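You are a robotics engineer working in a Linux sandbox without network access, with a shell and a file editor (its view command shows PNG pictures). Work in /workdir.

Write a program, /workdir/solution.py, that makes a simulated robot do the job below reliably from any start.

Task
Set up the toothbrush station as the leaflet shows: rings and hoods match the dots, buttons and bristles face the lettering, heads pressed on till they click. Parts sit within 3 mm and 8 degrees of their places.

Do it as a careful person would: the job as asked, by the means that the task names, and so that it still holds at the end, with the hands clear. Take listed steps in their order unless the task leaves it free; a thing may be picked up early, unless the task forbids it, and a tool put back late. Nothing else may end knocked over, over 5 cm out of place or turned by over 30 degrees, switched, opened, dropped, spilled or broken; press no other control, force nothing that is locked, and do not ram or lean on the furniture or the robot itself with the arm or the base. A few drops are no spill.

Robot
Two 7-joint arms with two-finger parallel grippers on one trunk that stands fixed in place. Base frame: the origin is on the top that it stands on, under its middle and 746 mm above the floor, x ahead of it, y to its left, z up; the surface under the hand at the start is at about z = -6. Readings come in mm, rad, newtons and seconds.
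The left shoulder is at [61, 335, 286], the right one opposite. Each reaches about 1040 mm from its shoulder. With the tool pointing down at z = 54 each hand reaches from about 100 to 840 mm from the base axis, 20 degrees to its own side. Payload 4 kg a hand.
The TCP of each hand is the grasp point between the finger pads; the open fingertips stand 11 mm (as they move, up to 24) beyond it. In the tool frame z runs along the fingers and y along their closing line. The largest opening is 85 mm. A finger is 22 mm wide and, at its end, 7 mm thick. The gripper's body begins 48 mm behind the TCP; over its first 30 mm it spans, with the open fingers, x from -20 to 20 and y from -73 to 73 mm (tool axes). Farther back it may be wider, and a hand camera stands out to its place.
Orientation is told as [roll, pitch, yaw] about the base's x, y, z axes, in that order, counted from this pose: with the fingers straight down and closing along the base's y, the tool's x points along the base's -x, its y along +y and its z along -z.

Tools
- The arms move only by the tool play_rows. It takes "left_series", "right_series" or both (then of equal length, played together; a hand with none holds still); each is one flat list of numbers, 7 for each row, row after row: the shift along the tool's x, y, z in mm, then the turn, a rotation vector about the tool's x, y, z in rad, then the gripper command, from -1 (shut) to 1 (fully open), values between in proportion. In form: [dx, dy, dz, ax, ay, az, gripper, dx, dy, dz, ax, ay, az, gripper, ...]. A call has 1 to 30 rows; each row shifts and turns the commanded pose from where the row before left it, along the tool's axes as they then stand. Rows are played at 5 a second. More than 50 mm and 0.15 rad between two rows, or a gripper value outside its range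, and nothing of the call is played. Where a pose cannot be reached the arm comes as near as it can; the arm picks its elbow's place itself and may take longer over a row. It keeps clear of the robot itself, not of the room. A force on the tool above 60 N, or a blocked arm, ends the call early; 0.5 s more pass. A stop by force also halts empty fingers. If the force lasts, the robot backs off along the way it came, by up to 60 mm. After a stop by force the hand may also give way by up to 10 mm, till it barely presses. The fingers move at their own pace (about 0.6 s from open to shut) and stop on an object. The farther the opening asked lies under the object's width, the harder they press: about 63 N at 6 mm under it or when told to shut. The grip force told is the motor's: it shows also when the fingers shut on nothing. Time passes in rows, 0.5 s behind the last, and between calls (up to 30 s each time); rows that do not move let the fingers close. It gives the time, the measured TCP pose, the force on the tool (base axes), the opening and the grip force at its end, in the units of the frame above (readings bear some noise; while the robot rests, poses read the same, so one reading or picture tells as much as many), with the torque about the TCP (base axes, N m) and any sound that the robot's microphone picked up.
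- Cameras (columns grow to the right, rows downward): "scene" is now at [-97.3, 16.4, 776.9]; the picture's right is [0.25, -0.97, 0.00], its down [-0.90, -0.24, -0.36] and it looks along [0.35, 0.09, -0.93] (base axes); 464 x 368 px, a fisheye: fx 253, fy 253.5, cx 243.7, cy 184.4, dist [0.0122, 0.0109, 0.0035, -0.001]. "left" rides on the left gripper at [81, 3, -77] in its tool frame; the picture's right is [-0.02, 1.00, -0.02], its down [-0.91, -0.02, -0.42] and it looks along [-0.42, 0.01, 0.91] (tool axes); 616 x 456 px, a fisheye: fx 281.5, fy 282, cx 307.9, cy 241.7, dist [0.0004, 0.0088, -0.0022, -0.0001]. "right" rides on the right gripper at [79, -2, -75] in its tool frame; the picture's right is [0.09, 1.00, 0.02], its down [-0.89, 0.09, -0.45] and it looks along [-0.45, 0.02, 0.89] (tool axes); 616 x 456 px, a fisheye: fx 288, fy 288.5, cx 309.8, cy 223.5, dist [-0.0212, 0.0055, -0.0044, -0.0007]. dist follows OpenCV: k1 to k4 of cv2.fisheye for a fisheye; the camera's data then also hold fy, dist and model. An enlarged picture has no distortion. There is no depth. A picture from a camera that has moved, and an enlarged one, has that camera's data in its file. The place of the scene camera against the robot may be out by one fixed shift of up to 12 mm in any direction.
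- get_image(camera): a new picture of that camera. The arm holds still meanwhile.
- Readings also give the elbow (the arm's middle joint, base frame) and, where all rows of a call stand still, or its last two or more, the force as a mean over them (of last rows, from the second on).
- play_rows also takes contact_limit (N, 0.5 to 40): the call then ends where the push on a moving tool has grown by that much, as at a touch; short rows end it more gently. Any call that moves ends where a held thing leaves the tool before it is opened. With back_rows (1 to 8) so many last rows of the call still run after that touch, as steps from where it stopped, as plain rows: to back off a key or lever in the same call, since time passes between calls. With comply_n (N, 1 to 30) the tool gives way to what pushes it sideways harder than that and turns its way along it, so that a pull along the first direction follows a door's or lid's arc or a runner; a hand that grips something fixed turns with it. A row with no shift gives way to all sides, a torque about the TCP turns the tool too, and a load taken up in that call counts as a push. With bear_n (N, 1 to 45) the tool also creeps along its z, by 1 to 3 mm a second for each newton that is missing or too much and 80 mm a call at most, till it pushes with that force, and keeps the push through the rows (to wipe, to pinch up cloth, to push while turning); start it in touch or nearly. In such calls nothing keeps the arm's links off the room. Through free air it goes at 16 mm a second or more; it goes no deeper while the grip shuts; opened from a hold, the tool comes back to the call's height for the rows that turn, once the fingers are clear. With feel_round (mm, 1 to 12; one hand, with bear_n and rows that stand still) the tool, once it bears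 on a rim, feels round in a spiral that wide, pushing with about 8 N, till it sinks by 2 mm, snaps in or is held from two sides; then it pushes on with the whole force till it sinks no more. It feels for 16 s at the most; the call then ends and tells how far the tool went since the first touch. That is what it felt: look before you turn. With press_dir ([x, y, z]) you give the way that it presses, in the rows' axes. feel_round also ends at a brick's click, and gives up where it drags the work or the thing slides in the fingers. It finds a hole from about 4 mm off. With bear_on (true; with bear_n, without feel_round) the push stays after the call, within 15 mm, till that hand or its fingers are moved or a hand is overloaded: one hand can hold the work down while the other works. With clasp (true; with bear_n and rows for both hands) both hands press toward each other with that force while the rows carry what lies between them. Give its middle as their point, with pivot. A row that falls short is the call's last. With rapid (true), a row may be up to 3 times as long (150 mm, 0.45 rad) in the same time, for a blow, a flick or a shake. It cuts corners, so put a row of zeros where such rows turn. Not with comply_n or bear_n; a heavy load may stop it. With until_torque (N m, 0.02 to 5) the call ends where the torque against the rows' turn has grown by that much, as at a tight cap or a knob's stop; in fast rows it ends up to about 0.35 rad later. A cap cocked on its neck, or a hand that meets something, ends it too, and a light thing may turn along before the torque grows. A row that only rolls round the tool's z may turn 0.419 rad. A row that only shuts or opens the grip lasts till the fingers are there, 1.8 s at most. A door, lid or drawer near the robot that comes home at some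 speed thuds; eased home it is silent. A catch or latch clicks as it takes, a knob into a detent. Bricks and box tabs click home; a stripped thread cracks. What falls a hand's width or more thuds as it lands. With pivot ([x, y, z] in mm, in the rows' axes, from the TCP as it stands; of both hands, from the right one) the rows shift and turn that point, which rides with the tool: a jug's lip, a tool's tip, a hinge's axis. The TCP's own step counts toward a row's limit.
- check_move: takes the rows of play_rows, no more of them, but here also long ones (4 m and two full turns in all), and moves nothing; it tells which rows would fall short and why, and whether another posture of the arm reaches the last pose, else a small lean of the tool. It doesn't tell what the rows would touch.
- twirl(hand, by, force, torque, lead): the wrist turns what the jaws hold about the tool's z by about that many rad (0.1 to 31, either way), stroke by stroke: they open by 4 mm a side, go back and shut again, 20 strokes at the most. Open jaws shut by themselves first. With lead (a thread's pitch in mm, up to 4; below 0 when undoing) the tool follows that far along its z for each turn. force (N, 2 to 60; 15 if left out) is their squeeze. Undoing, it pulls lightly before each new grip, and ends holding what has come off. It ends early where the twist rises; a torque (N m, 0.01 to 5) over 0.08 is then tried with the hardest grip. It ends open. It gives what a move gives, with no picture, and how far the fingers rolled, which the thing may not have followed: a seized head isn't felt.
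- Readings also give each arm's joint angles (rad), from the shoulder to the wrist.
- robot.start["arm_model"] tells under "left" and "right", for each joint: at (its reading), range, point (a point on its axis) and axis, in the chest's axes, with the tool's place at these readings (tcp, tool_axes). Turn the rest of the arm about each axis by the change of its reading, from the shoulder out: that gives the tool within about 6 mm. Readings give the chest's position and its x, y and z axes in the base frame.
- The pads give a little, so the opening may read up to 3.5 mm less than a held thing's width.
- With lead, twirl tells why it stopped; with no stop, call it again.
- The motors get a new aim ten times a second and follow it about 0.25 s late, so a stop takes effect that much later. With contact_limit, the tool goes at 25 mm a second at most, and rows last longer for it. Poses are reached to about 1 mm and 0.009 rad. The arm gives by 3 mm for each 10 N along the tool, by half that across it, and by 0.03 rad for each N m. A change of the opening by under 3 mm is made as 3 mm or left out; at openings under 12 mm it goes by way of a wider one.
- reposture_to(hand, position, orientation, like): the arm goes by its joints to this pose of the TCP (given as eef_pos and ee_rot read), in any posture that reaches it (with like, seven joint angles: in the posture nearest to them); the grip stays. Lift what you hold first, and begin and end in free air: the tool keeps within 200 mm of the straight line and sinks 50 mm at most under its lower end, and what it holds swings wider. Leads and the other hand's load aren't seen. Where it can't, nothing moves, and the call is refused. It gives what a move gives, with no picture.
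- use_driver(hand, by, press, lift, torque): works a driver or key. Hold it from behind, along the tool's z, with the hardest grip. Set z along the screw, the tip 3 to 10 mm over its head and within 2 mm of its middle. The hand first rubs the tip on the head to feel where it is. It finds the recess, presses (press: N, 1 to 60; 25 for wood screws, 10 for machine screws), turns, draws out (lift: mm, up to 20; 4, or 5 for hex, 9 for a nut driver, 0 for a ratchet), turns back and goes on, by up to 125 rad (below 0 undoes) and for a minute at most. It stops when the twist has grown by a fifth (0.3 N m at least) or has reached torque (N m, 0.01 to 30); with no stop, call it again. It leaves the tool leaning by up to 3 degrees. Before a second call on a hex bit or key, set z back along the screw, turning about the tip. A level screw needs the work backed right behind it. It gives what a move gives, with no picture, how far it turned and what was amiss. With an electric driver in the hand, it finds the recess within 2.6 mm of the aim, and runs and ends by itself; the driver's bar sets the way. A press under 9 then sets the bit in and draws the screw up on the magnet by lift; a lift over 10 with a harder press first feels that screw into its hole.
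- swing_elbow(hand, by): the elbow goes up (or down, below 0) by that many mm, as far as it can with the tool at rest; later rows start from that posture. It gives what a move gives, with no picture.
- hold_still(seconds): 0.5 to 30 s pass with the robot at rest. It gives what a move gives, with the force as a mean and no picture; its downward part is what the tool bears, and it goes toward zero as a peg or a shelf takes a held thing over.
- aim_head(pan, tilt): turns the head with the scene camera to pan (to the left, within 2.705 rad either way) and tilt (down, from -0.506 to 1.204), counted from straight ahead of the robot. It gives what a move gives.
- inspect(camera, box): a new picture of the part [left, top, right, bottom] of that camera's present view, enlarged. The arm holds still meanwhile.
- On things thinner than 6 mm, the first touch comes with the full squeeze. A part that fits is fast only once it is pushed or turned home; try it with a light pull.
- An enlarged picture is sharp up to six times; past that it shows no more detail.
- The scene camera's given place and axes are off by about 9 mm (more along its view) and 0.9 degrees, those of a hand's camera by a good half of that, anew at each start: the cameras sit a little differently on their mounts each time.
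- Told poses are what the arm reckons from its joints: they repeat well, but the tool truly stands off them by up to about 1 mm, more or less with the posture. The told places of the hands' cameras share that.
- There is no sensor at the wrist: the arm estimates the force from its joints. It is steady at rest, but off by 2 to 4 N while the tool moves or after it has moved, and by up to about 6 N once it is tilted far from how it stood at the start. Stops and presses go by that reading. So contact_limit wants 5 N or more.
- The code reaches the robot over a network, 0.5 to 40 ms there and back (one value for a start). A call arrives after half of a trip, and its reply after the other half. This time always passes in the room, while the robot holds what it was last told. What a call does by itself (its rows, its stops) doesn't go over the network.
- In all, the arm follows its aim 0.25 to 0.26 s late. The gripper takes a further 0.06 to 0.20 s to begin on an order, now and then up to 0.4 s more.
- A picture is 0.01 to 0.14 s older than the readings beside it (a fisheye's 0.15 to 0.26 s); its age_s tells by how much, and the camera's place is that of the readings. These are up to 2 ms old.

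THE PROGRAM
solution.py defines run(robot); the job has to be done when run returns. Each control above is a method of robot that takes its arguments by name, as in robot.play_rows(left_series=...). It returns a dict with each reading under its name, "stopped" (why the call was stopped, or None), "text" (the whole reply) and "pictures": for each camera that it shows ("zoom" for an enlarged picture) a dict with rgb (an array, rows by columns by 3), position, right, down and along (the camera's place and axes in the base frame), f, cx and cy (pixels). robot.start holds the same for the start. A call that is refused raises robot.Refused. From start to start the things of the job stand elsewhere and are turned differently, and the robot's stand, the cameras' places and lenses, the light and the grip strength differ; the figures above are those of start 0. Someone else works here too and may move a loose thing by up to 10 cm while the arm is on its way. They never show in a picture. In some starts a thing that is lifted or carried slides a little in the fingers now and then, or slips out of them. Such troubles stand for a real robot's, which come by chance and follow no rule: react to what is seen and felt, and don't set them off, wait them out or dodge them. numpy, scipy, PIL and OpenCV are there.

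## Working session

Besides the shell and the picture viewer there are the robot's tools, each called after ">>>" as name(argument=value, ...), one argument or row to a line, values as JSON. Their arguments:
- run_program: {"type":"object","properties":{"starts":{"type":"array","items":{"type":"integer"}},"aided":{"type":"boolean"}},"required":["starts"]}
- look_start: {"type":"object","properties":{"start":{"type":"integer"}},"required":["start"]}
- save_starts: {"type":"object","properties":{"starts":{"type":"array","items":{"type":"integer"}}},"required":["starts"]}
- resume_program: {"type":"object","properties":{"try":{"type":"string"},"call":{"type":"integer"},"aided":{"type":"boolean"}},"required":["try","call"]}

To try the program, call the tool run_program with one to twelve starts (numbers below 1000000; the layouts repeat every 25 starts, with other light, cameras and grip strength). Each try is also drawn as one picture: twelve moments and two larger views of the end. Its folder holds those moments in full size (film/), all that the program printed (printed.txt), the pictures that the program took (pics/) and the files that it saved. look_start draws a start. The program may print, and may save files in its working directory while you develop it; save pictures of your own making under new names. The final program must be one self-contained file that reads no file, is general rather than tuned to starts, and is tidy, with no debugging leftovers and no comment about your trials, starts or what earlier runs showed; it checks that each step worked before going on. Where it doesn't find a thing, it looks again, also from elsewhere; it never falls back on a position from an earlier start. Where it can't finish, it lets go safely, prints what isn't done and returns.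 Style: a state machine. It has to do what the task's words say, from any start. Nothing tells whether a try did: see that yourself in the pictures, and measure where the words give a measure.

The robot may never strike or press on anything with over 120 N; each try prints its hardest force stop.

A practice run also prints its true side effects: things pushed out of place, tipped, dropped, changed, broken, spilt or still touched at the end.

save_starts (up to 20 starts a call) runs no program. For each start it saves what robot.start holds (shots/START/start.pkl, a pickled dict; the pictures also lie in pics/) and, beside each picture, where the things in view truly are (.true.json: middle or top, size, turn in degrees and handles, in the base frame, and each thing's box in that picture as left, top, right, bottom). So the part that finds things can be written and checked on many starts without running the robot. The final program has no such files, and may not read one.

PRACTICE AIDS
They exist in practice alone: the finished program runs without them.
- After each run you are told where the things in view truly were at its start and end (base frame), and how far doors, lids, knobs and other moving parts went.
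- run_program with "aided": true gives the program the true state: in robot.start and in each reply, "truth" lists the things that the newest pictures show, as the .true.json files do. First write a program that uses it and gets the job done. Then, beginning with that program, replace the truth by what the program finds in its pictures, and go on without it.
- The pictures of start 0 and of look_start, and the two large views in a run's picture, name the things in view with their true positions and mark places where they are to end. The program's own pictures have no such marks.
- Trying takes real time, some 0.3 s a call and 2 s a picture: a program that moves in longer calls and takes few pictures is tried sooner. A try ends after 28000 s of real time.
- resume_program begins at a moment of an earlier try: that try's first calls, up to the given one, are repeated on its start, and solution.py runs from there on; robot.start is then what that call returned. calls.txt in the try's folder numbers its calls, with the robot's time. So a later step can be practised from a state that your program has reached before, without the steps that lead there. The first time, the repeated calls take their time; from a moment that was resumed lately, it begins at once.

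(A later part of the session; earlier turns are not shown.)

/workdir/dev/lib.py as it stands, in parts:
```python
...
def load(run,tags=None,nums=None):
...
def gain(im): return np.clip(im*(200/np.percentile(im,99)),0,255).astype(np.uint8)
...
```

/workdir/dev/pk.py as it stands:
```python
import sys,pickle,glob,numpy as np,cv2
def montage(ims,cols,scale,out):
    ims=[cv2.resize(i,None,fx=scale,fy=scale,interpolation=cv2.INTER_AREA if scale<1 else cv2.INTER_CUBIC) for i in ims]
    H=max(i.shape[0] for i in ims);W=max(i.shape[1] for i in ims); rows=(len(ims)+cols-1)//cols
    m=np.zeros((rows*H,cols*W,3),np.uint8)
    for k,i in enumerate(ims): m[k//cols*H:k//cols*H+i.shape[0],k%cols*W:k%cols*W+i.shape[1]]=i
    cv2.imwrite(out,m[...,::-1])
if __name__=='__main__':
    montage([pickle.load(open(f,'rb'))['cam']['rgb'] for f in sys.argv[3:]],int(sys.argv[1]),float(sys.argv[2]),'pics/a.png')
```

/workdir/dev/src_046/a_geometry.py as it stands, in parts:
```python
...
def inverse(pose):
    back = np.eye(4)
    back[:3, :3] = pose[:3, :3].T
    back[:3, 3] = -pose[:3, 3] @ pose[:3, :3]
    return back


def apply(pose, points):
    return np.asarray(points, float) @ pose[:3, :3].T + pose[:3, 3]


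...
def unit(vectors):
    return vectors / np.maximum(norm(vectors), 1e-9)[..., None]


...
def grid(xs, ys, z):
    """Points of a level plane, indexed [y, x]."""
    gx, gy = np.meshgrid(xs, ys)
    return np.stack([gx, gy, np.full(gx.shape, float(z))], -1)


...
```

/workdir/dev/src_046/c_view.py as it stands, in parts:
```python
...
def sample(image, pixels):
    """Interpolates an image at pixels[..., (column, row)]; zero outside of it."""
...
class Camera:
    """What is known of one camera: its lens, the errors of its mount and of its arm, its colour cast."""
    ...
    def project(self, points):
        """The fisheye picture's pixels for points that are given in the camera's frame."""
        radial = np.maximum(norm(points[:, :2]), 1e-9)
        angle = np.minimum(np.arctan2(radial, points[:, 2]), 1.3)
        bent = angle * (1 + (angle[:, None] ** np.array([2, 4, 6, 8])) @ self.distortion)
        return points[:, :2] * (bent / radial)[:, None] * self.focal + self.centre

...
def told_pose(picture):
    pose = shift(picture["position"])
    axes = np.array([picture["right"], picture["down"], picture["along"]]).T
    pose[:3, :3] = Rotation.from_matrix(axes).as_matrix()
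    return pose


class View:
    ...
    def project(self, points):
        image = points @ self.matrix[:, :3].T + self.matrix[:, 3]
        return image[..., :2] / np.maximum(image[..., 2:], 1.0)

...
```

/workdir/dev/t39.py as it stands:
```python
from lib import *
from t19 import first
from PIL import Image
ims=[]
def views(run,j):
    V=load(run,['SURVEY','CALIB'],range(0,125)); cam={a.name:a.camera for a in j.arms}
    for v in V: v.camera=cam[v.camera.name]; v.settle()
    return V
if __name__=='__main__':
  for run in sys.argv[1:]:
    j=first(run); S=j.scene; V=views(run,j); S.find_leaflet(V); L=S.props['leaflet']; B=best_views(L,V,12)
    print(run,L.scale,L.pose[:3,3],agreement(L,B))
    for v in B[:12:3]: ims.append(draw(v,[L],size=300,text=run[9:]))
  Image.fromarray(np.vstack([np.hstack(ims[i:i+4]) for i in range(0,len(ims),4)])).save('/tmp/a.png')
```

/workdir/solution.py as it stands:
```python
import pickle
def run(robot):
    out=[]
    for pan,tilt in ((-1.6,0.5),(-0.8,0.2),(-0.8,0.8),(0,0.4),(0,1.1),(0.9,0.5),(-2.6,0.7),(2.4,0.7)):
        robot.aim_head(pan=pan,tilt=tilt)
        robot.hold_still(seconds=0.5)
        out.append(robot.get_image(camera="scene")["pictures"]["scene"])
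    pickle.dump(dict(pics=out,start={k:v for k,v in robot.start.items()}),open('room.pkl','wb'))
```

>>> run_program(
  starts=[23,0,1],
  aided=true,
)

```text
start 23: the program ran to its end; ended at 26 s after 24 calls; force stops 0; side effects: none; picture: runs/049_start23/film.png
truly, at the start (base frame, mm): toothbrush handle middle [846.0, 253.0, 80.0], turned -21.0 degrees; red hood middle [372.0, 184.0, 10.0], turned 121.0 degrees; toothbrush handle middle [792.0, 246.0, 82.0], turned -25.0 degrees; yellow ring middle [479.0, 210.0, 0.0], turned -115.0 degrees; yellow hood middle [159.0, -110.0, 10.0], turned 65.0 degrees; toothbrush handle middle [737.0, 240.0, 80.0], turned -51.0 degrees; green ring middle [252.0, 298.0, 0.0], turned -172.0 degrees; green hood middle [265.0, 225.0, 10.0], turned -144.0 degrees; toothbrush handle middle [683.0, 234.0, 80.0], turned 1.0 degrees; blue ring middle [125.0, 112.0, 10.0], turned 74.0 degrees; blue hood middle [70.0, 130.0, 10.0], turned 30.0 degrees; rinsing beaker middle [668.0, -21.0, 34.0], turned 113.0 degrees; rinsing beaker middle [786.0, 125.0, 34.0], turned 56.0 degrees; floss tray middle [240.0, -99.0, 12.0], turned 103.0 degrees; sand timer middle [847.0, -4.0, 31.0], turned 109.0 degrees; brush head middle [293.0, 23.0, 44.0], turned 161.0 degrees
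truly, at the end (base frame, mm): toothbrush handle middle [846.0, 253.0, 80.0], turned -21.0 degrees; red hood middle [372.0, 184.0, 10.0], turned 121.0 degrees; toothbrush handle middle [792.0, 246.0, 82.0], turned -25.0 degrees; yellow ring middle [479.0, 210.0, 0.0], turned -115.0 degrees; yellow hood middle [159.0, -110.0, 10.0], turned 65.0 degrees; toothbrush handle middle [737.0, 240.0, 80.0], turned -51.0 degrees; green ring middle [252.0, 298.0, 0.0], turned -172.0 degrees; green hood middle [265.0, 225.0, 10.0], turned -144.0 degrees; toothbrush handle middle [683.0, 234.0, 80.0], turned 1.0 degrees; blue ring middle [125.0, 112.0, 10.0], turned 74.0 degrees; blue hood middle [70.0, 130.0, 10.0], turned 30.0 degrees; rinsing beaker middle [668.0, -21.0, 34.0], turned 113.0 degrees; rinsing beaker middle [786.0, 125.0, 34.0], turned 56.0 degrees; floss tray middle [240.0, -99.0, 12.0], turned 103.0 degrees; sand timer middle [847.0, -4.0, 31.0], turned 109.0 degrees; brush head middle [293.0, 23.0, 44.0], turned 161.0 degrees

start 0: the program ran to its end; ended at 26 s after 24 calls; force stops 0; side effects: none; picture: runs/049_start0/film.png
truly, at the start (base frame, mm): toothbrush handle middle [209.0, 358.0, 83.0], turned -160.0 degrees; red ring middle [340.0, -335.0, 9.0], turned -38.0 degrees; red hood middle [236.0, -459.0, 9.0], turned 20.0 degrees; toothbrush handle middle [197.0, 301.0, 83.0], turned -134.0 degrees; yellow ring middle [325.0, -243.0, -1.0], turned -124.0 degrees; yellow hood middle [392.0, -116.0, 9.0], turned -3.0 degrees; toothbrush handle middle [185.0, 245.0, 83.0], turned 80.0 degrees; green ring middle [553.0, -370.0, -1.0], turned 92.0 degrees; green hood middle [377.0, -485.0, 19.0], turned 141.0 degrees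; toothbrush handle middle [173.0, 189.0, 83.0], turned 46.0 degrees; blue ring middle [174.0, -69.0, -1.0], turned -101.0 degrees; blue hood middle [148.0, -384.0, 9.0], turned 66.0 degrees; rinsing beaker middle [390.0, 494.0, 35.0], turned 147.0 degrees; rinsing beaker middle [364.0, 268.0, 35.0], turned -56.0 degrees; floss tray middle [20.0, -139.0, 12.0], turned 104.0 degrees; sand timer middle [437.0, 9.0, 31.0], turned -126.0 degrees
truly, at the end (base frame, mm): toothbrush handle middle [209.0, 358.0, 83.0], turned -160.0 degrees; red ring middle [340.0, -335.0, 9.0], turned -38.0 degrees; red hood middle [236.0, -459.0, 9.0], turned 20.0 degrees; toothbrush handle middle [197.0, 301.0, 83.0], turned -134.0 degrees; yellow ring middle [325.0, -243.0, -1.0], turned -124.0 degrees; yellow hood middle [392.0, -116.0, 9.0], turned -3.0 degrees; toothbrush handle middle [185.0, 245.0, 83.0], turned 80.0 degrees; green ring middle [553.0, -370.0, -1.0], turned 92.0 degrees; green hood middle [377.0, -485.0, 19.0], turned 141.0 degrees; toothbrush handle middle [173.0, 189.0, 83.0], turned 46.0 degrees; blue ring middle [174.0, -69.0, -1.0], turned -101.0 degrees; blue hood middle [148.0, -384.0, 9.0], turned 66.0 degrees; rinsing beaker middle [390.0, 494.0, 35.0], turned 147.0 degrees; rinsing beaker middle [364.0, 268.0, 35.0], turned -56.0 degrees; floss tray middle [20.0, -139.0, 12.0], turned 104.0 degrees; sand timer middle [437.0, 9.0, 31.0], turned -126.0 degrees

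start 1: the program ran to its end; ended at 26 s after 24 calls; force stops 0; side effects: none; picture: runs/049_start1/film.png
truly, at the start (base frame, mm): toothbrush handle middle [320.0, 260.0, 85.0], turned 82.0 degrees; red ring middle [362.0, -560.0, 2.0], turned -165.0 degrees; red hood middle [388.0, -364.0, 12.0], turned 164.0 degrees; toothbrush handle middle [312.0, 204.0, 85.0], turned 28.0 degrees; yellow hood middle [151.0, -524.0, 23.0], turned -131.0 degrees; toothbrush handle middle [305.0, 148.0, 85.0], turned -5.0 degrees; green ring middle [56.0, -476.0, 2.0], turned 131.0 degrees; green hood middle [389.0, -228.0, 12.0], turned -145.0 degrees; toothbrush handle middle [297.0, 92.0, 85.0], turned 82.0 degrees; blue ring middle [394.0, -425.0, 2.0], turned -150.0 degrees; blue hood middle [199.0, -358.0, 12.0], turned 49.0 degrees; rinsing beaker middle [437.0, 271.0, 37.0], turned -148.0 degrees; rinsing beaker middle [390.0, 73.0, 37.0], turned -105.0 degrees; floss tray middle [409.0, -485.0, 15.0], turned -158.0 degrees; sand timer middle [411.0, 176.0, 34.0], turned -159.0 degrees; brush head middle [277.0, -417.0, 47.0], turned -78.0 degrees
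truly, at the end (base frame, mm): toothbrush handle middle [320.0, 260.0, 85.0], turned 82.0 degrees; red ring middle [362.0, -560.0, 2.0], turned -165.0 degrees; red hood middle [388.0, -364.0, 12.0], turned 164.0 degrees; toothbrush handle middle [312.0, 204.0, 85.0], turned 28.0 degrees; yellow hood middle [151.0, -524.0, 23.0], turned -131.0 degrees; toothbrush handle middle [305.0, 148.0, 85.0], turned -5.0 degrees; green ring middle [56.0, -476.0, 2.0], turned 131.0 degrees; green hood middle [389.0, -228.0, 12.0], turned -145.0 degrees; toothbrush handle middle [297.0, 92.0, 85.0], turned 82.0 degrees; blue ring middle [394.0, -425.0, 2.0], turned -150.0 degrees; blue hood middle [199.0, -358.0, 12.0], turned 49.0 degrees; rinsing beaker middle [437.0, 271.0, 37.0], turned -148.0 degrees; rinsing beaker middle [390.0, 73.0, 37.0], turned -105.0 degrees; floss tray middle [409.0, -485.0, 15.0], turned -158.0 degrees; sand timer middle [411.0, 176.0, 34.0], turned -159.0 degrees; brush head middle [277.0, -417.0, 47.0], turned -78.0 degrees
```

```bash
cd /workdir; cp dev/solution_047.py solution.py; cd dev; cat > t51.py <<'E'
from lib import *
for r in sys.argv[1:]:
    d=pickle.load(open(f'/workdir/runs/049_start{r}/room.pkl','rb'))
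    ims=[gain(p['rgb']) for p in d['pics']]
    ims+= [ims[0]*0]
    im=np.vstack([np.hstack(ims[i:i+3]) for i in (0,3,6)])
    cv2.imwrite(f'/tmp/r{r}.png',cv2.resize(im,None,fx=0.86,fy=0.86,interpolation=cv2.INTER_AREA)[...,::-1])
E
python t51.py 23 0 1
```

```text
(no output)
```

View /tmp/r23.png

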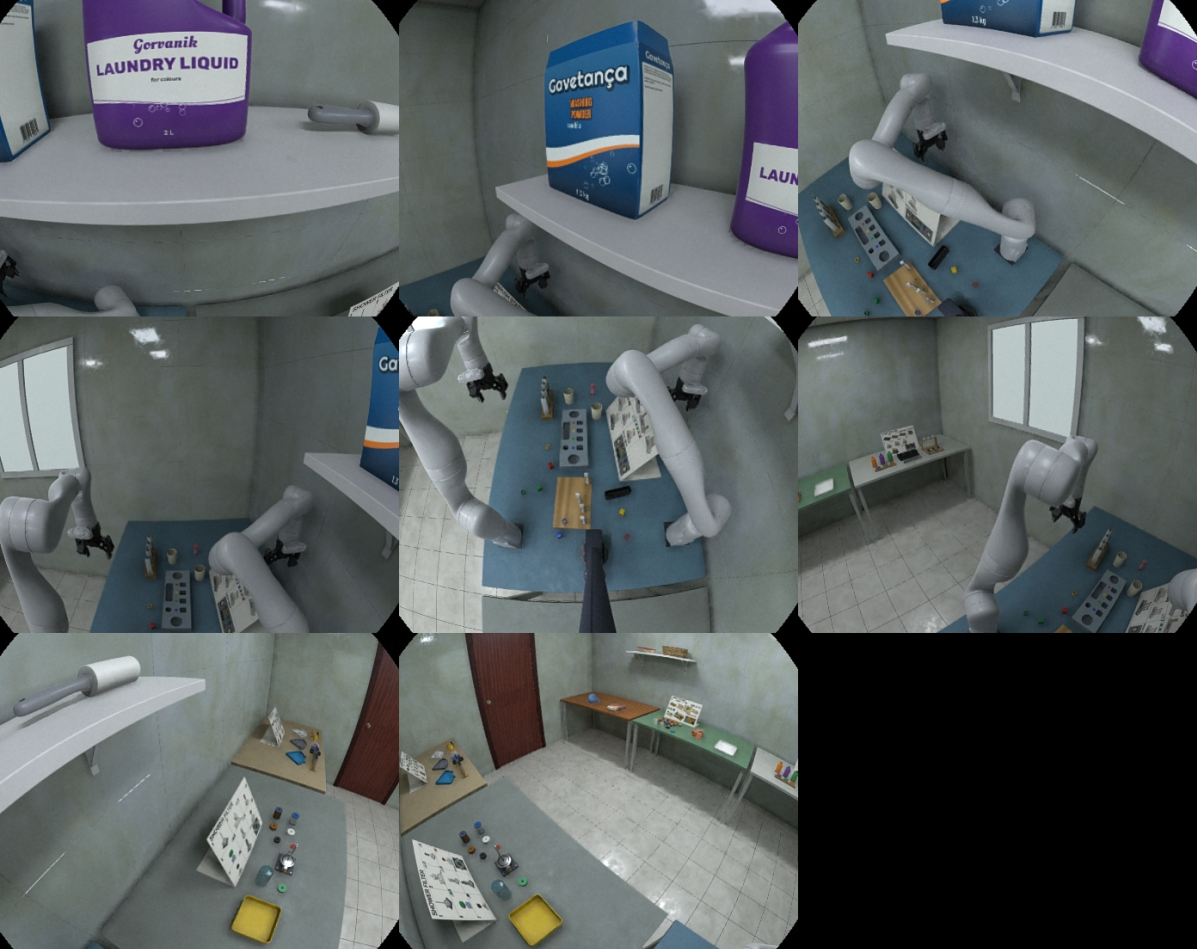

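View /tmp/r0.png

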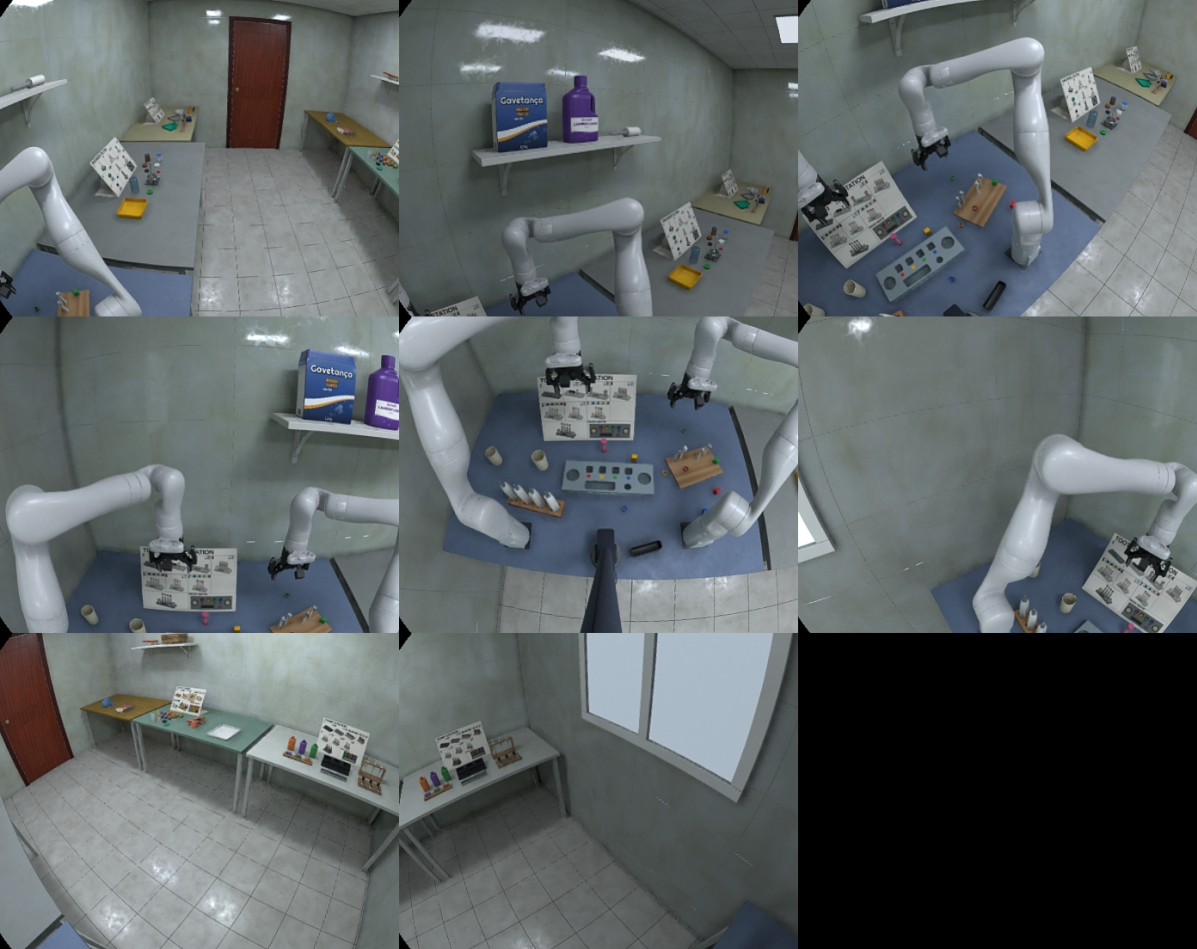

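```bash
cd /workdir/dev; cat > t52.py <<'E'
from lib import *
def pic(r,i): return pickle.load(open(f'/workdir/runs/049_start{r}/room.pkl','rb'))['pics'][i]
def ray(p,u):
    K=np.array([[p['f'],0,p['cx']],[0,p['fy'],p['cy']],[0,0,1]]); n=cv2.fisheye.undistortPoints(np.array([[u]],float),K,np.array(p['dist']))[0,0]
    P=told_pose(p); return P[:3,3],unit(P[:3,:3]@np.r_[n,1])
if __name__=='__main__':
  out=[]
  for r,i,box in ((0,1,(70,130,170,230)),(0,1,(230,120,330,220)),(23,2,(80,0,180,100)),(23,1,(90,180,190,280)),(23,6,(160,20,260,120)),(0,3,(300,80,400,180))):
    p=pic(r,i); im=cv2.resize(gain(p['rgb'])[box[1]:box[3],box[0]:box[2]],None,fx=4,fy=4,interpolation=cv2.INTER_CUBIC); out.append(im); print(r,i,box,p['position'])
  cv2.imwrite('/tmp/a.png',np.vstack([np.hstack(out[:3]),np.hstack(out[3:])])[...,::-1])
  d=pickle.load(open(f'/workdir/runs/049_start23/room.pkl','rb'))['start']; print(d['arm_model']['right'])
E
python t52.py
```

```text
0 1 (70, 130, 170, 230) [-78.3 -84.4 876.3]
0 1 (230, 120, 330, 220) [-78.3 -84.4 876.3]
23 2 (80, 0, 180, 100) [-91.7 -70.4 810.1]
23 1 (90, 180, 190, 280) [-78.2 -84.3 876.5]
23 6 (160, 20, 260, 120) [-249.   -53.5  819.9]
0 3 (300, 80, 400, 180) [-44.6   0.  853. ]
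{'at': [-2.40262, -0.98262, -1.38823, 1.58999, -0.97232, 1.71217, -2.18969], 'range': [[-3.05433, 3.05433], [-2.19911, 2.19911], [-3.05433, 3.05433], [0.03491, 2.53073], [-3.05433, 3.05433], [-2.04204, 2.04204], [-3.05433, 3.05433]], 'point': [[60.0, -330.0, -128.3], [56.4, -326.0, 0.0], [181.4, -203.4, 116.8], [314.2, -84.1, 228.3], [437.6, -250.4, 252.3], [498.7, -335.6, 267.2], [498.8, -335.5, 99.7]], 'axis': [[0.0, 0.0, 1.0], [0.6736, -0.7391, 0.0], [-0.6149, -0.5603, -0.5549], [0.5256, 0.2334, -0.8181], [-0.576, 0.8053, -0.1403], [0.8134, 0.5817, -0.0002], [0.0005, -0.0004, 1.0]], 'slides': [False, False, False, False, False, False, False], 'tcp': [498.7, -335.4, -42.3], 'tool_axes': [[-1.0, -0.002, 0.0005], [-0.002, 1.0, 0.0004], [-0.0005, 0.0004, -1.0]]}
```

View /tmp/a.png

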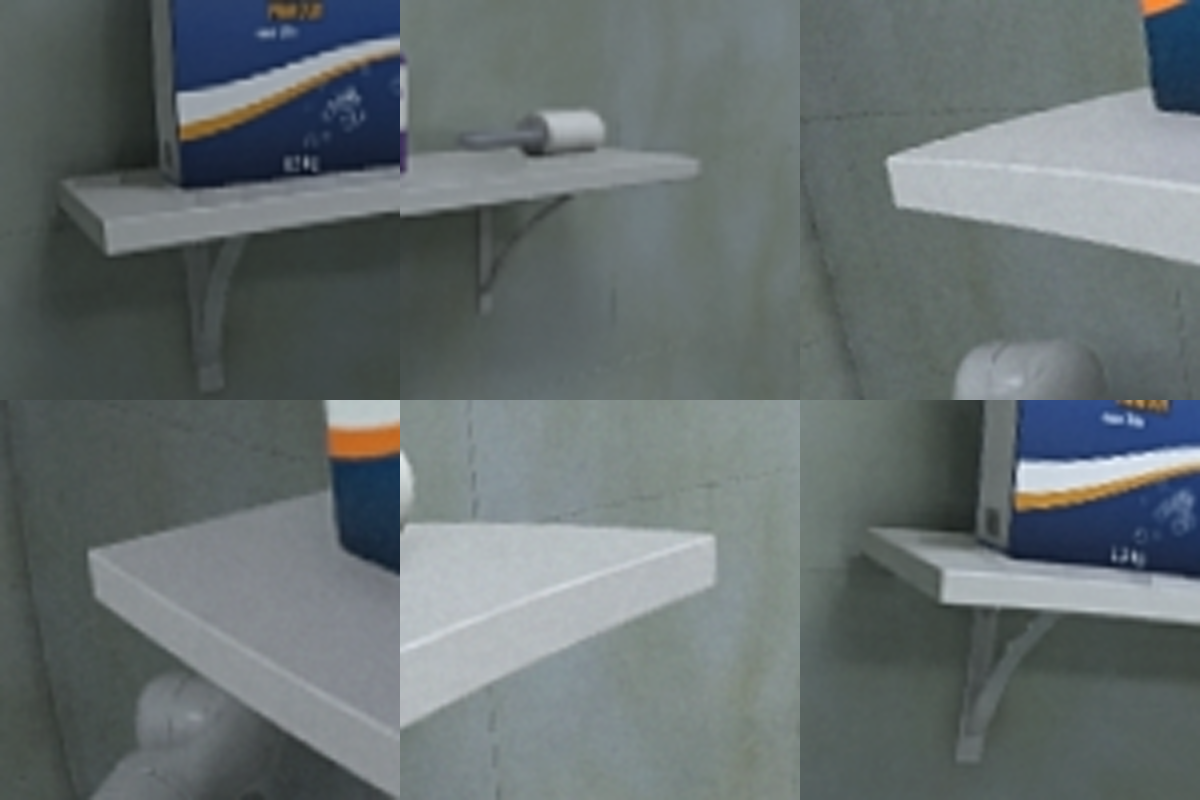

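```bash
cd /workdir/dev; cat > t53.py <<'E'
from t52 import *
def tr(rs):
    A=np.zeros((3,3)); b=np.zeros(3)
    for o,d in rs: M=np.eye(3)-np.outer(d,d); A+=M; b+=M@o
    return np.linalg.solve(A,b)
U=lambda box,x,y:(box[0]+(x%400+.5)/4-.5,box[1]+(y%400+.5)/4-.5)
top=tr([ray(pic(23,2),U((80,0),888,160)),ray(pic(23,1),U((90,180),89,551))]); bot=tr([ray(pic(23,2),U((80,0),895,206)),ray(pic(23,1),U((90,180),95,595))]); print(top,bot)
def atz(r,z): o,d=r; return o+d*(z-o[2])/d[2]
print('other end',atz(ray(pic(23,6),U((160,20),714,582)),bot[2]))
print('0 front',atz(ray(pic(0,1),U((70,130),106,254)),bot[2]),atz(ray(pic(0,3),U((300,80),942,603)),bot[2]),'back',atz(ray(pic(0,1),U((70,130),60,180)),top[2]),atz(ray(pic(0,3),U((300,80),864,528)),top[2]),'far',atz(ray(pic(0,1),U((230,120),698,174)),bot[2]))
o,d=ray(pic(0,3),U((300,80),968,762)); print('bracket',o+d*(830-o[0])/d[0])
# table mosaic from the scene camera
for r in (23,0):
  p=pic(r,4); c=Camera('scene',p); G=grid(np.arange(1300,-400,-3.),np.arange(900,-900,-3.),-6)
  px=c.project(apply(inverse(told_pose(p)),G.reshape(-1,3))).reshape(*G.shape[:2],2); im=gain(sample(p['rgb'],px))
  for k in range(0,1700,100): im[k//3,::3]=255 if k!=1300 else (255,0,0)
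  for k in range(0,1800,100): im[::3,k//3]=255 if k!=900 else (255,0,0)
  cv2.imwrite(f'/tmp/m{r}.png',im[...,::-1])
cv2.imwrite('/tmp/a.png',np.hstack([cv2.imread(f'/tmp/m{r}.png') for r in (23,0)]))
E
python t53.py
```

```text
[ 276.84 -193.2   762.3 ] [ 277.17 -192.84  744.06]
other end [-582.1  -233.2   744.06]
0 front [ 558.9  -218.68  744.06] [ 558.08 -228.64  744.06] back [ 798.26 -235.57  762.3 ] [ 801.33 -244.04  762.3 ] far [  511.68 -1091.85   744.06]
bracket [ 830.   -376.96  541.8 ]
```

View /tmp/a.png

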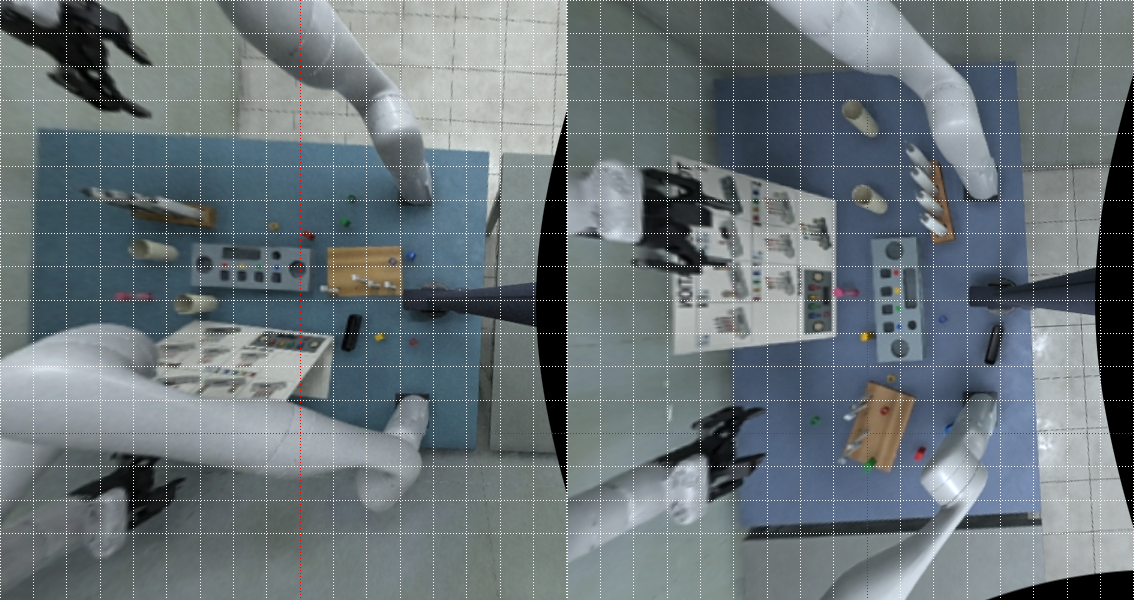

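>>> save_starts(
  starts=[48,73,98,123,10,11,12,13,14,15,16,17,18,19,20,21,22,23,24],
)

```text
shots/48: start.pkl, pics/000_scene.true.json, pics/000_right.true.json, pics/000_left.true.json
shots/73: start.pkl, pics/000_scene.true.json, pics/000_right.true.json, pics/000_left.true.json
shots/98: start.pkl, pics/000_scene.true.json, pics/000_right.true.json, pics/000_left.true.json
shots/123: start.pkl, pics/000_scene.true.json, pics/000_right.true.json, pics/000_left.true.json
shots/10: start.pkl, pics/000_scene.true.json, pics/000_right.true.json, pics/000_left.true.json
shots/11: start.pkl, pics/000_scene.true.json, pics/000_right.true.json, pics/000_left.true.json
shots/12: start.pkl, pics/000_scene.true.json, pics/000_right.true.json, pics/000_left.true.json
shots/13: start.pkl, pics/000_scene.true.json, pics/000_right.true.json, pics/000_left.true.json
shots/14: start.pkl, pics/000_scene.true.json, pics/000_right.true.json, pics/000_left.true.json
shots/15: start.pkl, pics/000_scene.true.json, pics/000_right.true.json, pics/000_left.true.json
shots/16: start.pkl, pics/000_scene.true.json, pics/000_right.true.json, pics/000_left.true.json
shots/17: start.pkl, pics/000_scene.true.json, pics/000_right.true.json, pics/000_left.true.json
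shots/18: start.pkl, pics/000_scene.true.json, pics/000_right.true.json, pics/000_left.true.json
shots/19: start.pkl, pics/000_scene.true.json, pics/000_right.true.json, pics/000_left.true.json
shots/20: start.pkl, pics/000_scene.true.json, pics/000_right.true.json, pics/000_left.true.json
shots/21: start.pkl, pics/000_scene.true.json, pics/000_right.true.json, pics/000_left.true.json
shots/22: start.pkl, pics/000_scene.true.json, pics/000_right.true.json, pics/000_left.true.json
shots/23: start.pkl, pics/000_scene.true.json, pics/000_right.true.json, pics/000_left.true.json
shots/24: start.pkl, pics/000_scene.true.json, pics/000_right.true.json, pics/000_left.true.json
```

```bash
cd /workdir/dev; cat > t54.py <<'E'
from lib import *
import os
for r in sorted(map(int,os.listdir('/workdir/shots')),key=lambda r:(r%25,r)):
    s=pickle.load(open(f'/workdir/shots/{r}/start.pkl','rb'))
    f=lambda k:np.round(s[k]).astype(int).tolist()
    print(r,'L',f('left_eef_pos'),f('left_elbow'),'R',f('right_eef_pos'),f('right_elbow'),np.round(s['right_joint angles'],1).tolist() if r%25==23 else '',s['head pan, tilt'])
E
python t54.py; cat t19.py t41.py
```

```text
0 L [448, 103, 325] [206, 300, 679] R [465, -282, 249] [257, -513, 609]  [0.257, 1.201]
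25 L [422, 182, 257] [206, 382, 677] R [500, -322, 260] [264, -527, 597]  [0.283, 1.201]
1 L [453, 77, 328] [214, 278, 674] R [524, -479, 285] [276, -292, 645]  [-0.632, 1.201]
26 L [543, 8, 317] [295, 201, 610] R [294, -732, 301] [148, -461, 676]  [-0.04, 1.201]
2 L [375, 25, 276] [165, 238, 683] R [488, -477, 317] [235, -295, 667]  [-0.23, 1.201]
27 L [376, -12, 254] [219, 241, 665] R [492, -528, 300] [252, -333, 660]  [-0.241, 0.922]
3 L [542, 35, 333] [297, 230, 619] R [469, -418, 280] [219, -243, 666]  [0.04, 0.955]
28 L [458, 44, 253] [243, 252, 657] R [445, -312, 305] [215, -525, 625]  [0.176, 1.072]
53 L [539, 64, 316] [295, 261, 628] R [515, -396, 278] [260, -220, 640]  [-0.478, 1.148]
78 L [458, 48, 249] [244, 257, 657] R [293, -733, 305] [150, -459, 676]  [-0.34, 1.201]
4 L [435, 149, 273] [206, 341, 680] R [473, -268, 267] [257, -493, 620]  [0.33, 1.201]
29 L [442, 126, 315] [211, 333, 679] R [484, -248, 296] [242, -444, 648]  [-0.482, 1.101]
5 L [425, 177, 311] [198, 388, 679] R [440, -135, 280] [217, -339, 676]  [-0.353, 1.04]
30 L [427, 170, 306] [174, 342, 691] R [418, -192, 327] [156, -356, 695]  [0.305, 1.201]
55 L [498, 220, 304] [262, 428, 641] R [428, -168, 308] [181, -350, 688]  [0.241, 1.136]
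80 L [480, 254, 257] [233, 427, 657] R [485, -246, 251] [274, -473, 619]  [-0.01, 0.998]
6 L [376, 22, 260] [172, 235, 680] R [475, -578, 282] [252, -367, 658]  [-0.049, 1.124]
31 L [543, -14, 290] [306, 193, 598] R [435, -394, 280] [200, -197, 660]  [0.271, 0.991]
7 L [430, 161, 309] [187, 347, 687] R [416, -197, 343] [172, -394, 686]  [0.056, 1.033]
32 L [447, 109, 254] [232, 313, 670] R [452, -302, 246] [234, -522, 618]  [-0.304, 1.028]
8 L [541, 55, 346] [291, 245, 627] R [486, -432, 342] [231, -249, 662]  [-0.398, 1.019]
33 L [537, 84, 293] [295, 283, 632] R [458, -294, 322] [215, -494, 641]  [-0.286, 0.956]
9 L [561, 346, 289] [278, 208, 624] R [375, -31, 331] [159, -254, 688]  [-0.021, 0.775]
34 L [438, 322, 311] [233, 560, 593] R [373, -45, 335] [155, -267, 691]  [0.236, 1.098]
10 L [446, 110, 305] [217, 316, 676] R [458, -293, 262] [250, -527, 606]  [0.325, 0.93]
11 L [414, 201, 352] [140, 352, 698] R [432, -159, 281] [199, -349, 683]  [0.374, 0.888]
12 L [401, 226, 344] [227, 487, 639] R [440, -132, 316] [206, -335, 680]  [0.033, 0.785]
13 L [418, 192, 297] [166, 359, 692] R [450, -94, 319] [210, -291, 677]  [-0.077, 1.054]
14 L [411, 356, 351] [171, 558, 622] R [376, 2, 261] [175, -217, 674]  [0.4, 1.021]
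15 L [423, 181, 327] [154, 334, 696] R [489, -237, 293] [249, -435, 647]  [-0.182, 0.911]
16 L [418, 438, 354] [130, 317, 701] R [376, 12, 355] [164, -220, 679]  [0.564, 1.127]
17 L [466, 280, 252] [189, 364, 685] R [438, -140, 300] [207, -342, 680]  [0.222, 1.201]
18 L [541, -49, 308] [300, 149, 580] R [438, -612, 246] [222, -412, 665]  [-0.117, 1.201]
19 L [439, 137, 275] [212, 333, 678] R [478, -258, 348] [221, -440, 659]  [0.18, 1.035]
20 L [437, 146, 330] [192, 336, 686] R [465, -283, 302] [237, -500, 628]  [-0.298, 1.051]
21 L [453, 300, 266] [188, 439, 672] R [453, -80, 330] [210, -277, 675]  [0.269, 1.201]
22 L [482, 578, 244] [257, 383, 654] R [375, 33, 270] [182, -200, 667]  [0.333, 1.201]
23 L [483, 365, 327] [183, 281, 685] R [499, -335, 244] [314, -84, 514] [-2.4, -1.0, -1.4, 1.6, -1.0, 1.7, -2.2] [-0.127, 0.951]
48 L [498, 375, 278] [248, 188, 635] R [498, -335, 244] [313, -84, 514] [-2.4, -1.0, -1.4, 1.6, -1.0, 1.7, -2.2] [0.415, 1.201]
73 L [522, 348, 292] [241, 212, 647] R [373, -335, 245] [185, -89, 607] [-2.1, -0.7, -1.3, 2.0, -0.7, 1.4, -2.2] [0.396, 0.911]
98 L [379, 261, 348] [96, 391, 701] R [374, -335, 244] [185, -89, 607] [-2.1, -0.7, -1.3, 2.0, -0.7, 1.4, -2.2] [-0.162, 1.201]
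123 L [427, 337, 348] [146, 478, 670] R [374, -335, 244] [168, -109, 627] [-2.1, -0.6, -1.4, 2.0, -0.6, 1.3, -2.3] [0.347, 1.201]
24 L [485, 398, 313] [191, 305, 685] R [444, -120, 321] [210, -326, 679]  [0.424, 0.873]
from lib import *
def ps(P): return '(%.0f %.0f %.0f %.0f° lean %.0f)'%(*P[:3,3],np.degrees(yaw_of(P)),np.degrees(lean_of(P)))
def dry(j,most=30,show=True):
    out=[]
    for k in range(most):
        for s in j.seats: s.inspected=True
        j.examined=set(j.scene.parts); j.surveys=99
        t=time.time(); r=j.choose(); m=j.move
        if r.name!='APPROACH': break
        tw=j.scene.rack_of(m.part.at(m.goal)) is not None
        out.append('%s%s:%s%.0f/%.1f,%.1f[%.0fs]'%('' if j.seat else 'TW-' if tw else 'DET-',m.part.kind,m.arm.name[0],m.cost-5,np.pi-lean_of(m.pick),np.pi-lean_of(m.goal@m.grasp),time.time()-t)+('' if j.seat or tw else ps(m.goal)))
        m.part.pose=m.goal
        if j.seat: j.seat.part=m.part
    left=[str(s) for s in j.seats if not s.part]
    if show: print(' '.join(out).replace('[0s]',''),'LEFT',left)
    return out,left
def first(run): return job(run,min(int(f.split('job')[-1][:4]) for f in glob.glob(f'/workdir/runs/{run}/job*')))
if __name__=='__main__':
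    for a in sys.argv[1:]:
        run,_,n=a.partition(':'); print(a); j=job(run,int(n)) if n else first(run); j.shifts.clear(); j.pressing=()
        for s in j.seats: s.tries=0
        for a in j.arms: a.failed=[]
        dry(j)
from t39 import *
from t19 import dry
for run in sys.argv[1:]:
    j=first(run); j.scene.find_top(views(run,j)); j.shifts.clear()
    for s in j.seats: s.tries=0
    t=time.time(); out,left=dry(j,45,False)
    print(run[9:],len(out),' '.join('%d:%s'%(i,o) for i,o in enumerate(out) if 'DET' in o or i>2 and 'timer' in o or float(o.split(':')[1][1:].split('/')[0])>11).replace('[0s]',''),'LEFT',left,'%.0fs'%(time.time()-t),flush=True)
```

```bash
cd /workdir; cat tw.sh; ./tw.sh 047_start62 | cut -c1-220 | head -90
```

```text
#!/bin/bash
python - $1 <<'PY'
import re,sys
st=''
for l in open('/workdir/runs/%s/log.txt'%sys.argv[1]):
    if l.startswith('>>'): st=l.split()[1]
    if l.startswith('==') and 'handle' in l: print('\n'+re.sub(r' +',' ',l.split(' cpu')[0]),end='\n   ')
    if l.startswith('!!'): print(l.strip()[:100],end=' ')
    m=re.search(r'play 24 .*?\[.*?, .*?, (.*?)\] \[.*?, .*?, (.*?)\] F \[.*?, .*?, (.*?)\] Tz (\S+) o (\S+)',l)
    if m and st=='TWIST': print('[z%.0f %.0f° F%.0f T%s o%s'%(float(m[1]),float(m[2])*57.3,float(m[3]),m[4],m[5]),end=' ')
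    if l.startswith(' * rack'): print('r'+l.split('| ')[1].split('°')[0]+('SAME' if 'SAME' in l else '')+']',end=' ')
    if l.startswith(' * examine'): print('ex',l.split('| ')[1].split('°')[0],end=' ')
PY
r-69.7] !! insert -> AIM #109 tray [] r-69.8] ex 91.1 
== #150 handle TWIST left cost 10.0 tilt 0.00 0.00 w 30.2 44 grasp [ 0. 0. 121.78] (229.2 491.7 -0.6 | 91.1° lean 0.0°)
   [z122 -78° F31 T0.1 o30.0 r-70.0] [z122 -68° F32 T-0.14 o30.0 r-69.9] r-69.8] ex 112.3 
== #200 handle TWIST left cost 13.0 tilt 0.00 0.00 w 27.9 42 grasp [ 0. 0. 146.92] (249.0 436.9 -0.5 | 56.2° lean 0.0°)
   [z143 -111° F22 T-0.91 o28.1 r-69.4] [z140 -100° F22 T-0.88 o29.6 r-68.8] [z136 -90° F22 T-0.79 o30.0 r-68.2] [z132 -79° F24 T-0.98 o30.8 r-67.3] [z130 -68° F23 T-0.89 o30.8 r-65.9] [z128 -69° F35 T-0.3 o30.8 r-67.1] 
== #275 handle TWIST left cost 11.3 tilt 0.00 0.00 w 26.2 40 grasp [ 0. -0. 136.63] (248.9 437.4 -0.5 | 55.7° lean 0.0°)
   [z132 136° F23 T0.73 o26.2 r-67.6] [z129 122° F26 T-0.3 o27.7 r-66.7] [z129 111° F33 T-0.06 o27.4 r-66.2] r-66.1] ex 31.2 
== #335 handle TWIST left cost 11.3 tilt 0.00 0.00 w 29.3 43 grasp [ -0. -0. 136.41] (293.4 326.7 -0.5 | 57.7° lean 0.0°)
   [z132 68° F22 T-0.63 o29.6 r-65.8] [z129 80° F22 T-0.98 o30.8 r-65.1] [z126 92° F23 T-0.88 o31.5 r-64.3] r-64.1] ex 63.0 
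== #392 handle TWIST left cost 11.0 tilt 0.00 0.00 w 26.2 40 grasp [ 0. -0. 136.63] (293.3 326.9 -0.6 | 63.0° lean 0.0°)
   [z134 165° F25 T-0.98 o27.0 r-61.9] [z132 175° F33 T-1.01 o28.5 r-59.7] [z131 -178° F33 T-0.83 o29.3 r-59.4] [z130 -169° F28 T-1.17 o30.0 r-57.7] [z129 -165° F32 T-1.09 o30.4 r-56.7] [z128 -164° F30 T-1.05 o31.2 r-58.
== #477 handle DETOUR !! left cost 15.0 tilt 0.00 0.00 w 29.3 43 grasp [ 0. 0. 136.41] (205.7 479.1 -0.7 | 121.7° lean 0.0°)
   
== #503 handle DETOUR !! left cost 12.6 tilt 0.25 0.25 w 26.2 40 grasp [ 0. -3.18 136.23] (235.9 432.1 -0.4 | 36.9° lean 0.0°)
   ex -90.7 ex 29.9 
== #655 handle right cost 8.4 tilt 0.00 0.00 w 27.0 41 grasp [ -0. 0. 122.01] (149.4 141.3 -6.8 | 29.9° lean 0.1°)
   
== #676 handle TWIST left cost 11.6 tilt 0.00 0.00 w 29.3 43 grasp [ 0. 0. 136.41] (293.1 327.0 -0.7 | 64.5° lean 0.0°)
   [z132 -105° F22 T-0.49 o29.3 r-58.2] [z129 -94° F22 T-0.89 o30.4 r-53.7] [z128 -87° F29 T-0.88 o30.8 r-49.5] [z127 -85° F28 T-0.9 o31.2 r-51.1] [z126 -83° F28 T-0.7 o31.5 r-51.8] r-58.6] ex 62.7 
== #748 handle TWIST left cost 9.5 tilt 0.50 0.50 w 27.0 41 grasp [ 0. -6.14 120.45] (292.7 327.0 -0.8 | 62.7° lean 0.0°)
   [z117 144° F27 T0.33 o27.7 r-61.6] [z114 134° F27 T0.69 o28.1 r-66.3] [z112 131° F29 T0.66 o28.5 r-66.3] [z111 130° F30 T0.57 o28.5 r-66.2] [z109 129° F29 T0.77 o28.9 r-66.4] [z108 129° F29 T0.79 o28.9 r-65.5] [z106 1
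== #863 handle left cost 10.2 tilt 0.00 0.00 w 30.2 44 grasp [ 0. 0. 121.78] (150.0 -138.5 -6.6 | -90.7° lean 0.1°)
   
== #883 handle TWIST left cost 10.3 tilt 0.00 0.00 w 27.0 41 grasp [ -0. 0. 122.01] (292.5 327.0 -0.8 | 56.4° lean 0.0°)
   [z119 -42° F29 T0.48 o27.4 r-69.0] [z118 -48° F30 T0.72 o27.4 r-74.1] [z119 -48° F35 T0.75 o27.4 r-73.9] [z119 -48° F35 T0.93 o27.4 r-73.9] [z119 -48° F33 T0.76 o27.4 r-73.9] [z118 -48° F35 T0.9 o27.4 r-73.3] [z119 -4
== #997 handle TWIST left cost 13.0 tilt 0.50 0.50 w 27.0 41 grasp [ -0. -6.14 120.45] (292.2 327.0 -0.9 | 54.7° lean 0.0°)
   [z116 -45° F25 T0.59 o27.7 r-68.7] [z114 -56° F26 T0.67 o28.1 r-74.4] [z112 -57° F30 T0.73 o28.5 r-73.2] [z109 -58° F30 T0.79 o28.9 r-72.4] [z107 -59° F30 T0.42 o29.3 r-71.5] [z105 -66° F28 T0.61 o29.3 r-76.5] [z103 -
== #1103 handle left cost 12.4 tilt 0.00 0.00 w 30.2 44 grasp [ -0. -0. 121.78] (268.7 379.4 -0.4 | -61.3° lean 0.0°)
   
== #1128 handle TWIST left cost 11.0 tilt 0.50 0.50 w 30.2 44 grasp [ 6.03 0. 120.24] (292.0 327.1 -0.9 | 52.0° lean 0.0°)
   [z118 -138° F32 T0.22 o30.4 r-74.6] [z117 -146° F28 T0.29 o30.8 r-77.1] [z115 -149° F28 T0.47 o31.2 r-75.6] [z114 -151° F30 T0.45 o31.5 r-74.1] r-70.1] ex 51.2 
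== #1193 handle TWIST left cost 14.8 tilt 0.00 0.00 w 27.0 41 grasp [ 0. -0. 122.01] (291.8 327.1 -1.0 | 51.2° lean 0.0°)
   [z119 131° F25 T0.68 o27.4 r-78.6] [z118 129° F33 T0.65 o27.4 r-79.8] [z119 129° F33 T0.52 o27.4 r-80.3] [z118 129° F33 T0.31 o27.4 r-80.2] [z119 129° F28 T0.57 o27.4 r-80.2] [z118 129° F34 T0.38 o27.4 r-80.3] [z119 1
== #1317 handle left cost 16.5 tilt 0.00 0.00 w 30.2 44 grasp [ 0. 0. 121.78] (291.4 327.0 -1.0 | 50.2° lean 0.0°)
   r-71.1] ex 50.1 
== #1373 handle left cost 16.4 tilt 0.01 0.00 w 30.2 44 grasp [ -0. -0. 121.78] (291.5 323.9 -0.3 | 50.1° lean 0.6°)
   r-71.1] ex 47.8 
== #1429 handle left cost 17.8 tilt 0.50 0.50 w 27.9 42 grasp [ 6.11 -0. 145.36] (291.9 326.3 0.3 | 47.8° lean 0.5°)
   r-71.6] ex 46.6 
== #1488 handle left cost 21.0 tilt 0.01 0.00 w 24.8 39 grasp [ -0. 0. 147.12] (291.8 328.3 1.5 | 46.6° lean 0.8°)
   r-72.3] ex 49.2 
== #1547 handle left cost 21.5 tilt 0.52 0.50 w 27.9 42 grasp [ 6.11 0. 145.36] (291.5 328.5 2.2 | 49.2° lean 1.5°)
   r-72.7] ex 47.1 
== #1603 handle left cost 22.3 tilt 0.03 0.00 w 30.2 45 grasp [ 0. 0. 121.78] (293.7 331.2 2.2 | 47.1° lean 1.9°)
   r-72.6] ex 44.6 
== #1659 handle left cost 22.7 tilt 0.28 0.25 w 24.8 39 grasp [ 0. -3.2 146.71] (293.0 331.5 2.3 | 44.6° lean 2.1°)
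   r-73.4] ex 50.3 
== #1718 handle left cost 22.8 tilt 0.06 0.00 w 30.2 45 grasp [ -0. -0. 121.78] (289.3 330.5 2.7 | 50.3° lean 3.3°)
   r-73.6] ex 46.3 
== #1775 handle left cost 21.9 tilt 0.54 0.50 w 27.9 43 grasp [ 6.11 0. 145.36] (290.5 329.5 3.3 | 46.3° lean 3.4°)
   r-73.8] ex 44.3 
== #1831 handle left cost 23.1 tilt 0.30 0.25 w 24.8 40 grasp [ 0. -3.2 146.71] (291.3 331.0 3.2 | 44.3° lean 3.9°)
   r-74.9] ex 50.2 
== #1887 handle left cost 21.8 tilt 0.09 0.00 w 24.8 40 grasp [ -0. 0. 147.12] (288.4 330.1 4.3 | 50.2° lean 5.0°)
   r-74.5] ex 52.6 
== #1945 handle left cost 24.7 tilt 0.57 0.50 w 27.9 43 grasp [ 6.11 -0. 145.36] (288.2 330.4 4.9 | 52.6° lean 5.3°)
   r-74.4] ex 51.9 
== #2004 handle left cost 25.4 tilt 0.20 0.25 w 24.8 40 grasp [ 0. 3.2 146.71] (290.0 330.2 5.3 | 51.9° lean 4.8°)
   r-74.9] ex 51.6 
== #2060 handle left cost 25.8 tilt 0.08 0.00 w 27.9 43 grasp [ 0. 0. 146.92] (290.5 330.1 6.4 | 51.6° lean 4.9°)
   r-74.4] ex 49.7 
```

```bash
cd /workdir; cat dev/x1.py res.sh; grep -n "rack\|RACK\|handle" src/b_shapes.py; ./seg.sh 047_start62 883 905 230 | head -50
```

```text
def run(robot):
    j=load_job(robot,'039_start37/job0146_APPROACH.pkl'); arm=j.arm=j.arms[0]; arm.asked=j.move.width-8; arm.aim=arm.pose
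    rack=j.scene.props['rack']; foot=j.move.part.point((0,0,-2)); ax=rack.pose[:3,0]
    def show(t):
        r=vars(robot).get('last',robot.start); F=r['left_ft_force']; T=r['left_ft_torque']
        j.arms[1].look(ball(rack.middle+Z*70,150)); H=sorted([(q['centre'][1],q['centre'][0],q['yaw']) for q in robot.truth if 'handle' in q['name']])
        print(t,'hand %.0f z %.1f o %.1f'%(np.degrees(yaw_of(arm.pose)),arm.pose[2,3],arm.opening),F,T,'handle %.0f rack %.1f'%(H[0][2],np.degrees(np.arctan2(H[-1][0]-H[0][0],H[-1][1]-H[0][1]))))
    def tw(a,sp):
        arm.move(shift(foot)@turn(Z*a)@shift(-foot)@arm.aim,turn_speed=sp)
    arm.grip(44); arm.move(shift(Z*40)@arm.aim); tw(np.pi/2-0.03,0.7); arm.feel(at_height(arm.aim,108)); show('palm'); arm.grip(0)
    def rk(amp,cycles,twist):
        f=foot+Z*11
        arm.move(*(shift(f) @ turn(ax * amp * np.sin(2 * np.pi * cycles * share))@ turn(Z * (twist * share)) @ shift(-f) @ arm.aim for share in np.linspace(0, 1, 8 * cycles + 1)))
    for amp,t in ((0.06,0.05),)*3+((0.12,0.1),)*6:
        try: arm.bear(38); rk(amp,3,t)
        except Halted: print('halt')
        show('rock %.2f'%amp)
#!/bin/bash
# res.sh RUN CALL [number of CHOOSE states to run]
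cd /workdir; f=$(ls runs/$1/job$(printf %04d $2)_*.pkl | head -1); echo "RESUME='${f#runs/}'; LIMIT=${3:-999}" > /tmp/r.py; cat /tmp/r.py
python build.py /tmp/r.py dev/resume.py dev/hook.py; rm -f log.txt
69:    """Points round a level section of a handle."""
87:         + [("handle", (x, SOCKET_Y), (15.1, 16.6, 9.1)) for x in COLUMNS[::-1]])
88:SYMMETRY = {"timer": 24, "beaker": 24, "ring": 24, "tray": 2, "hood": 2, "rack": 2, "board": 2,
89:            "handle": 1, "head": 1, "station": 1, "leaflet": 1}
90:RACK_SOCKETS = np.array([(x, 0.0, 6.0) for x in (-84, -28, 28, 84)])
100:    "handle": Shape([Solid("white", squircle(0, 11.5, 13), squircle(2, 13.2, 14.6), squircle(104, 13.2, 14.6),
115:    "rack": Shape([loft("wood", (0, 112, 30, 1), (24.5, 112, 30, 1))],
116:                  [(outline(24.5, 15.7, 17.2, 5, at=at), Z) for at in RACK_SOCKETS]),
#883  * track handle True [-0.2 0.0 0.0] -0.0° [0.8 0.9] 
== #883 handle TWIST left cost 10.3 tilt 0.0 0.0 w 27.0 41 grasp [ -0. 0. 122.0] (292.5 327.0 -0.8 | 56.4° lean 0.0°) cpu 0.5
#887  * track handle True [1.6 0.0 0.0] 0.0° [0.8 0.8] 
#889  * track handle True [-0.5 -0.4 0.0] 0.0° [0.8 0.9 ] 
#896 #897  * rack (261.4 408.0 -6.7 | -69.0° lean 0.0°) 
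#902 #903  * rack (269.2 411.9 -6.7 | -74.1° lean 0.0°) 
```

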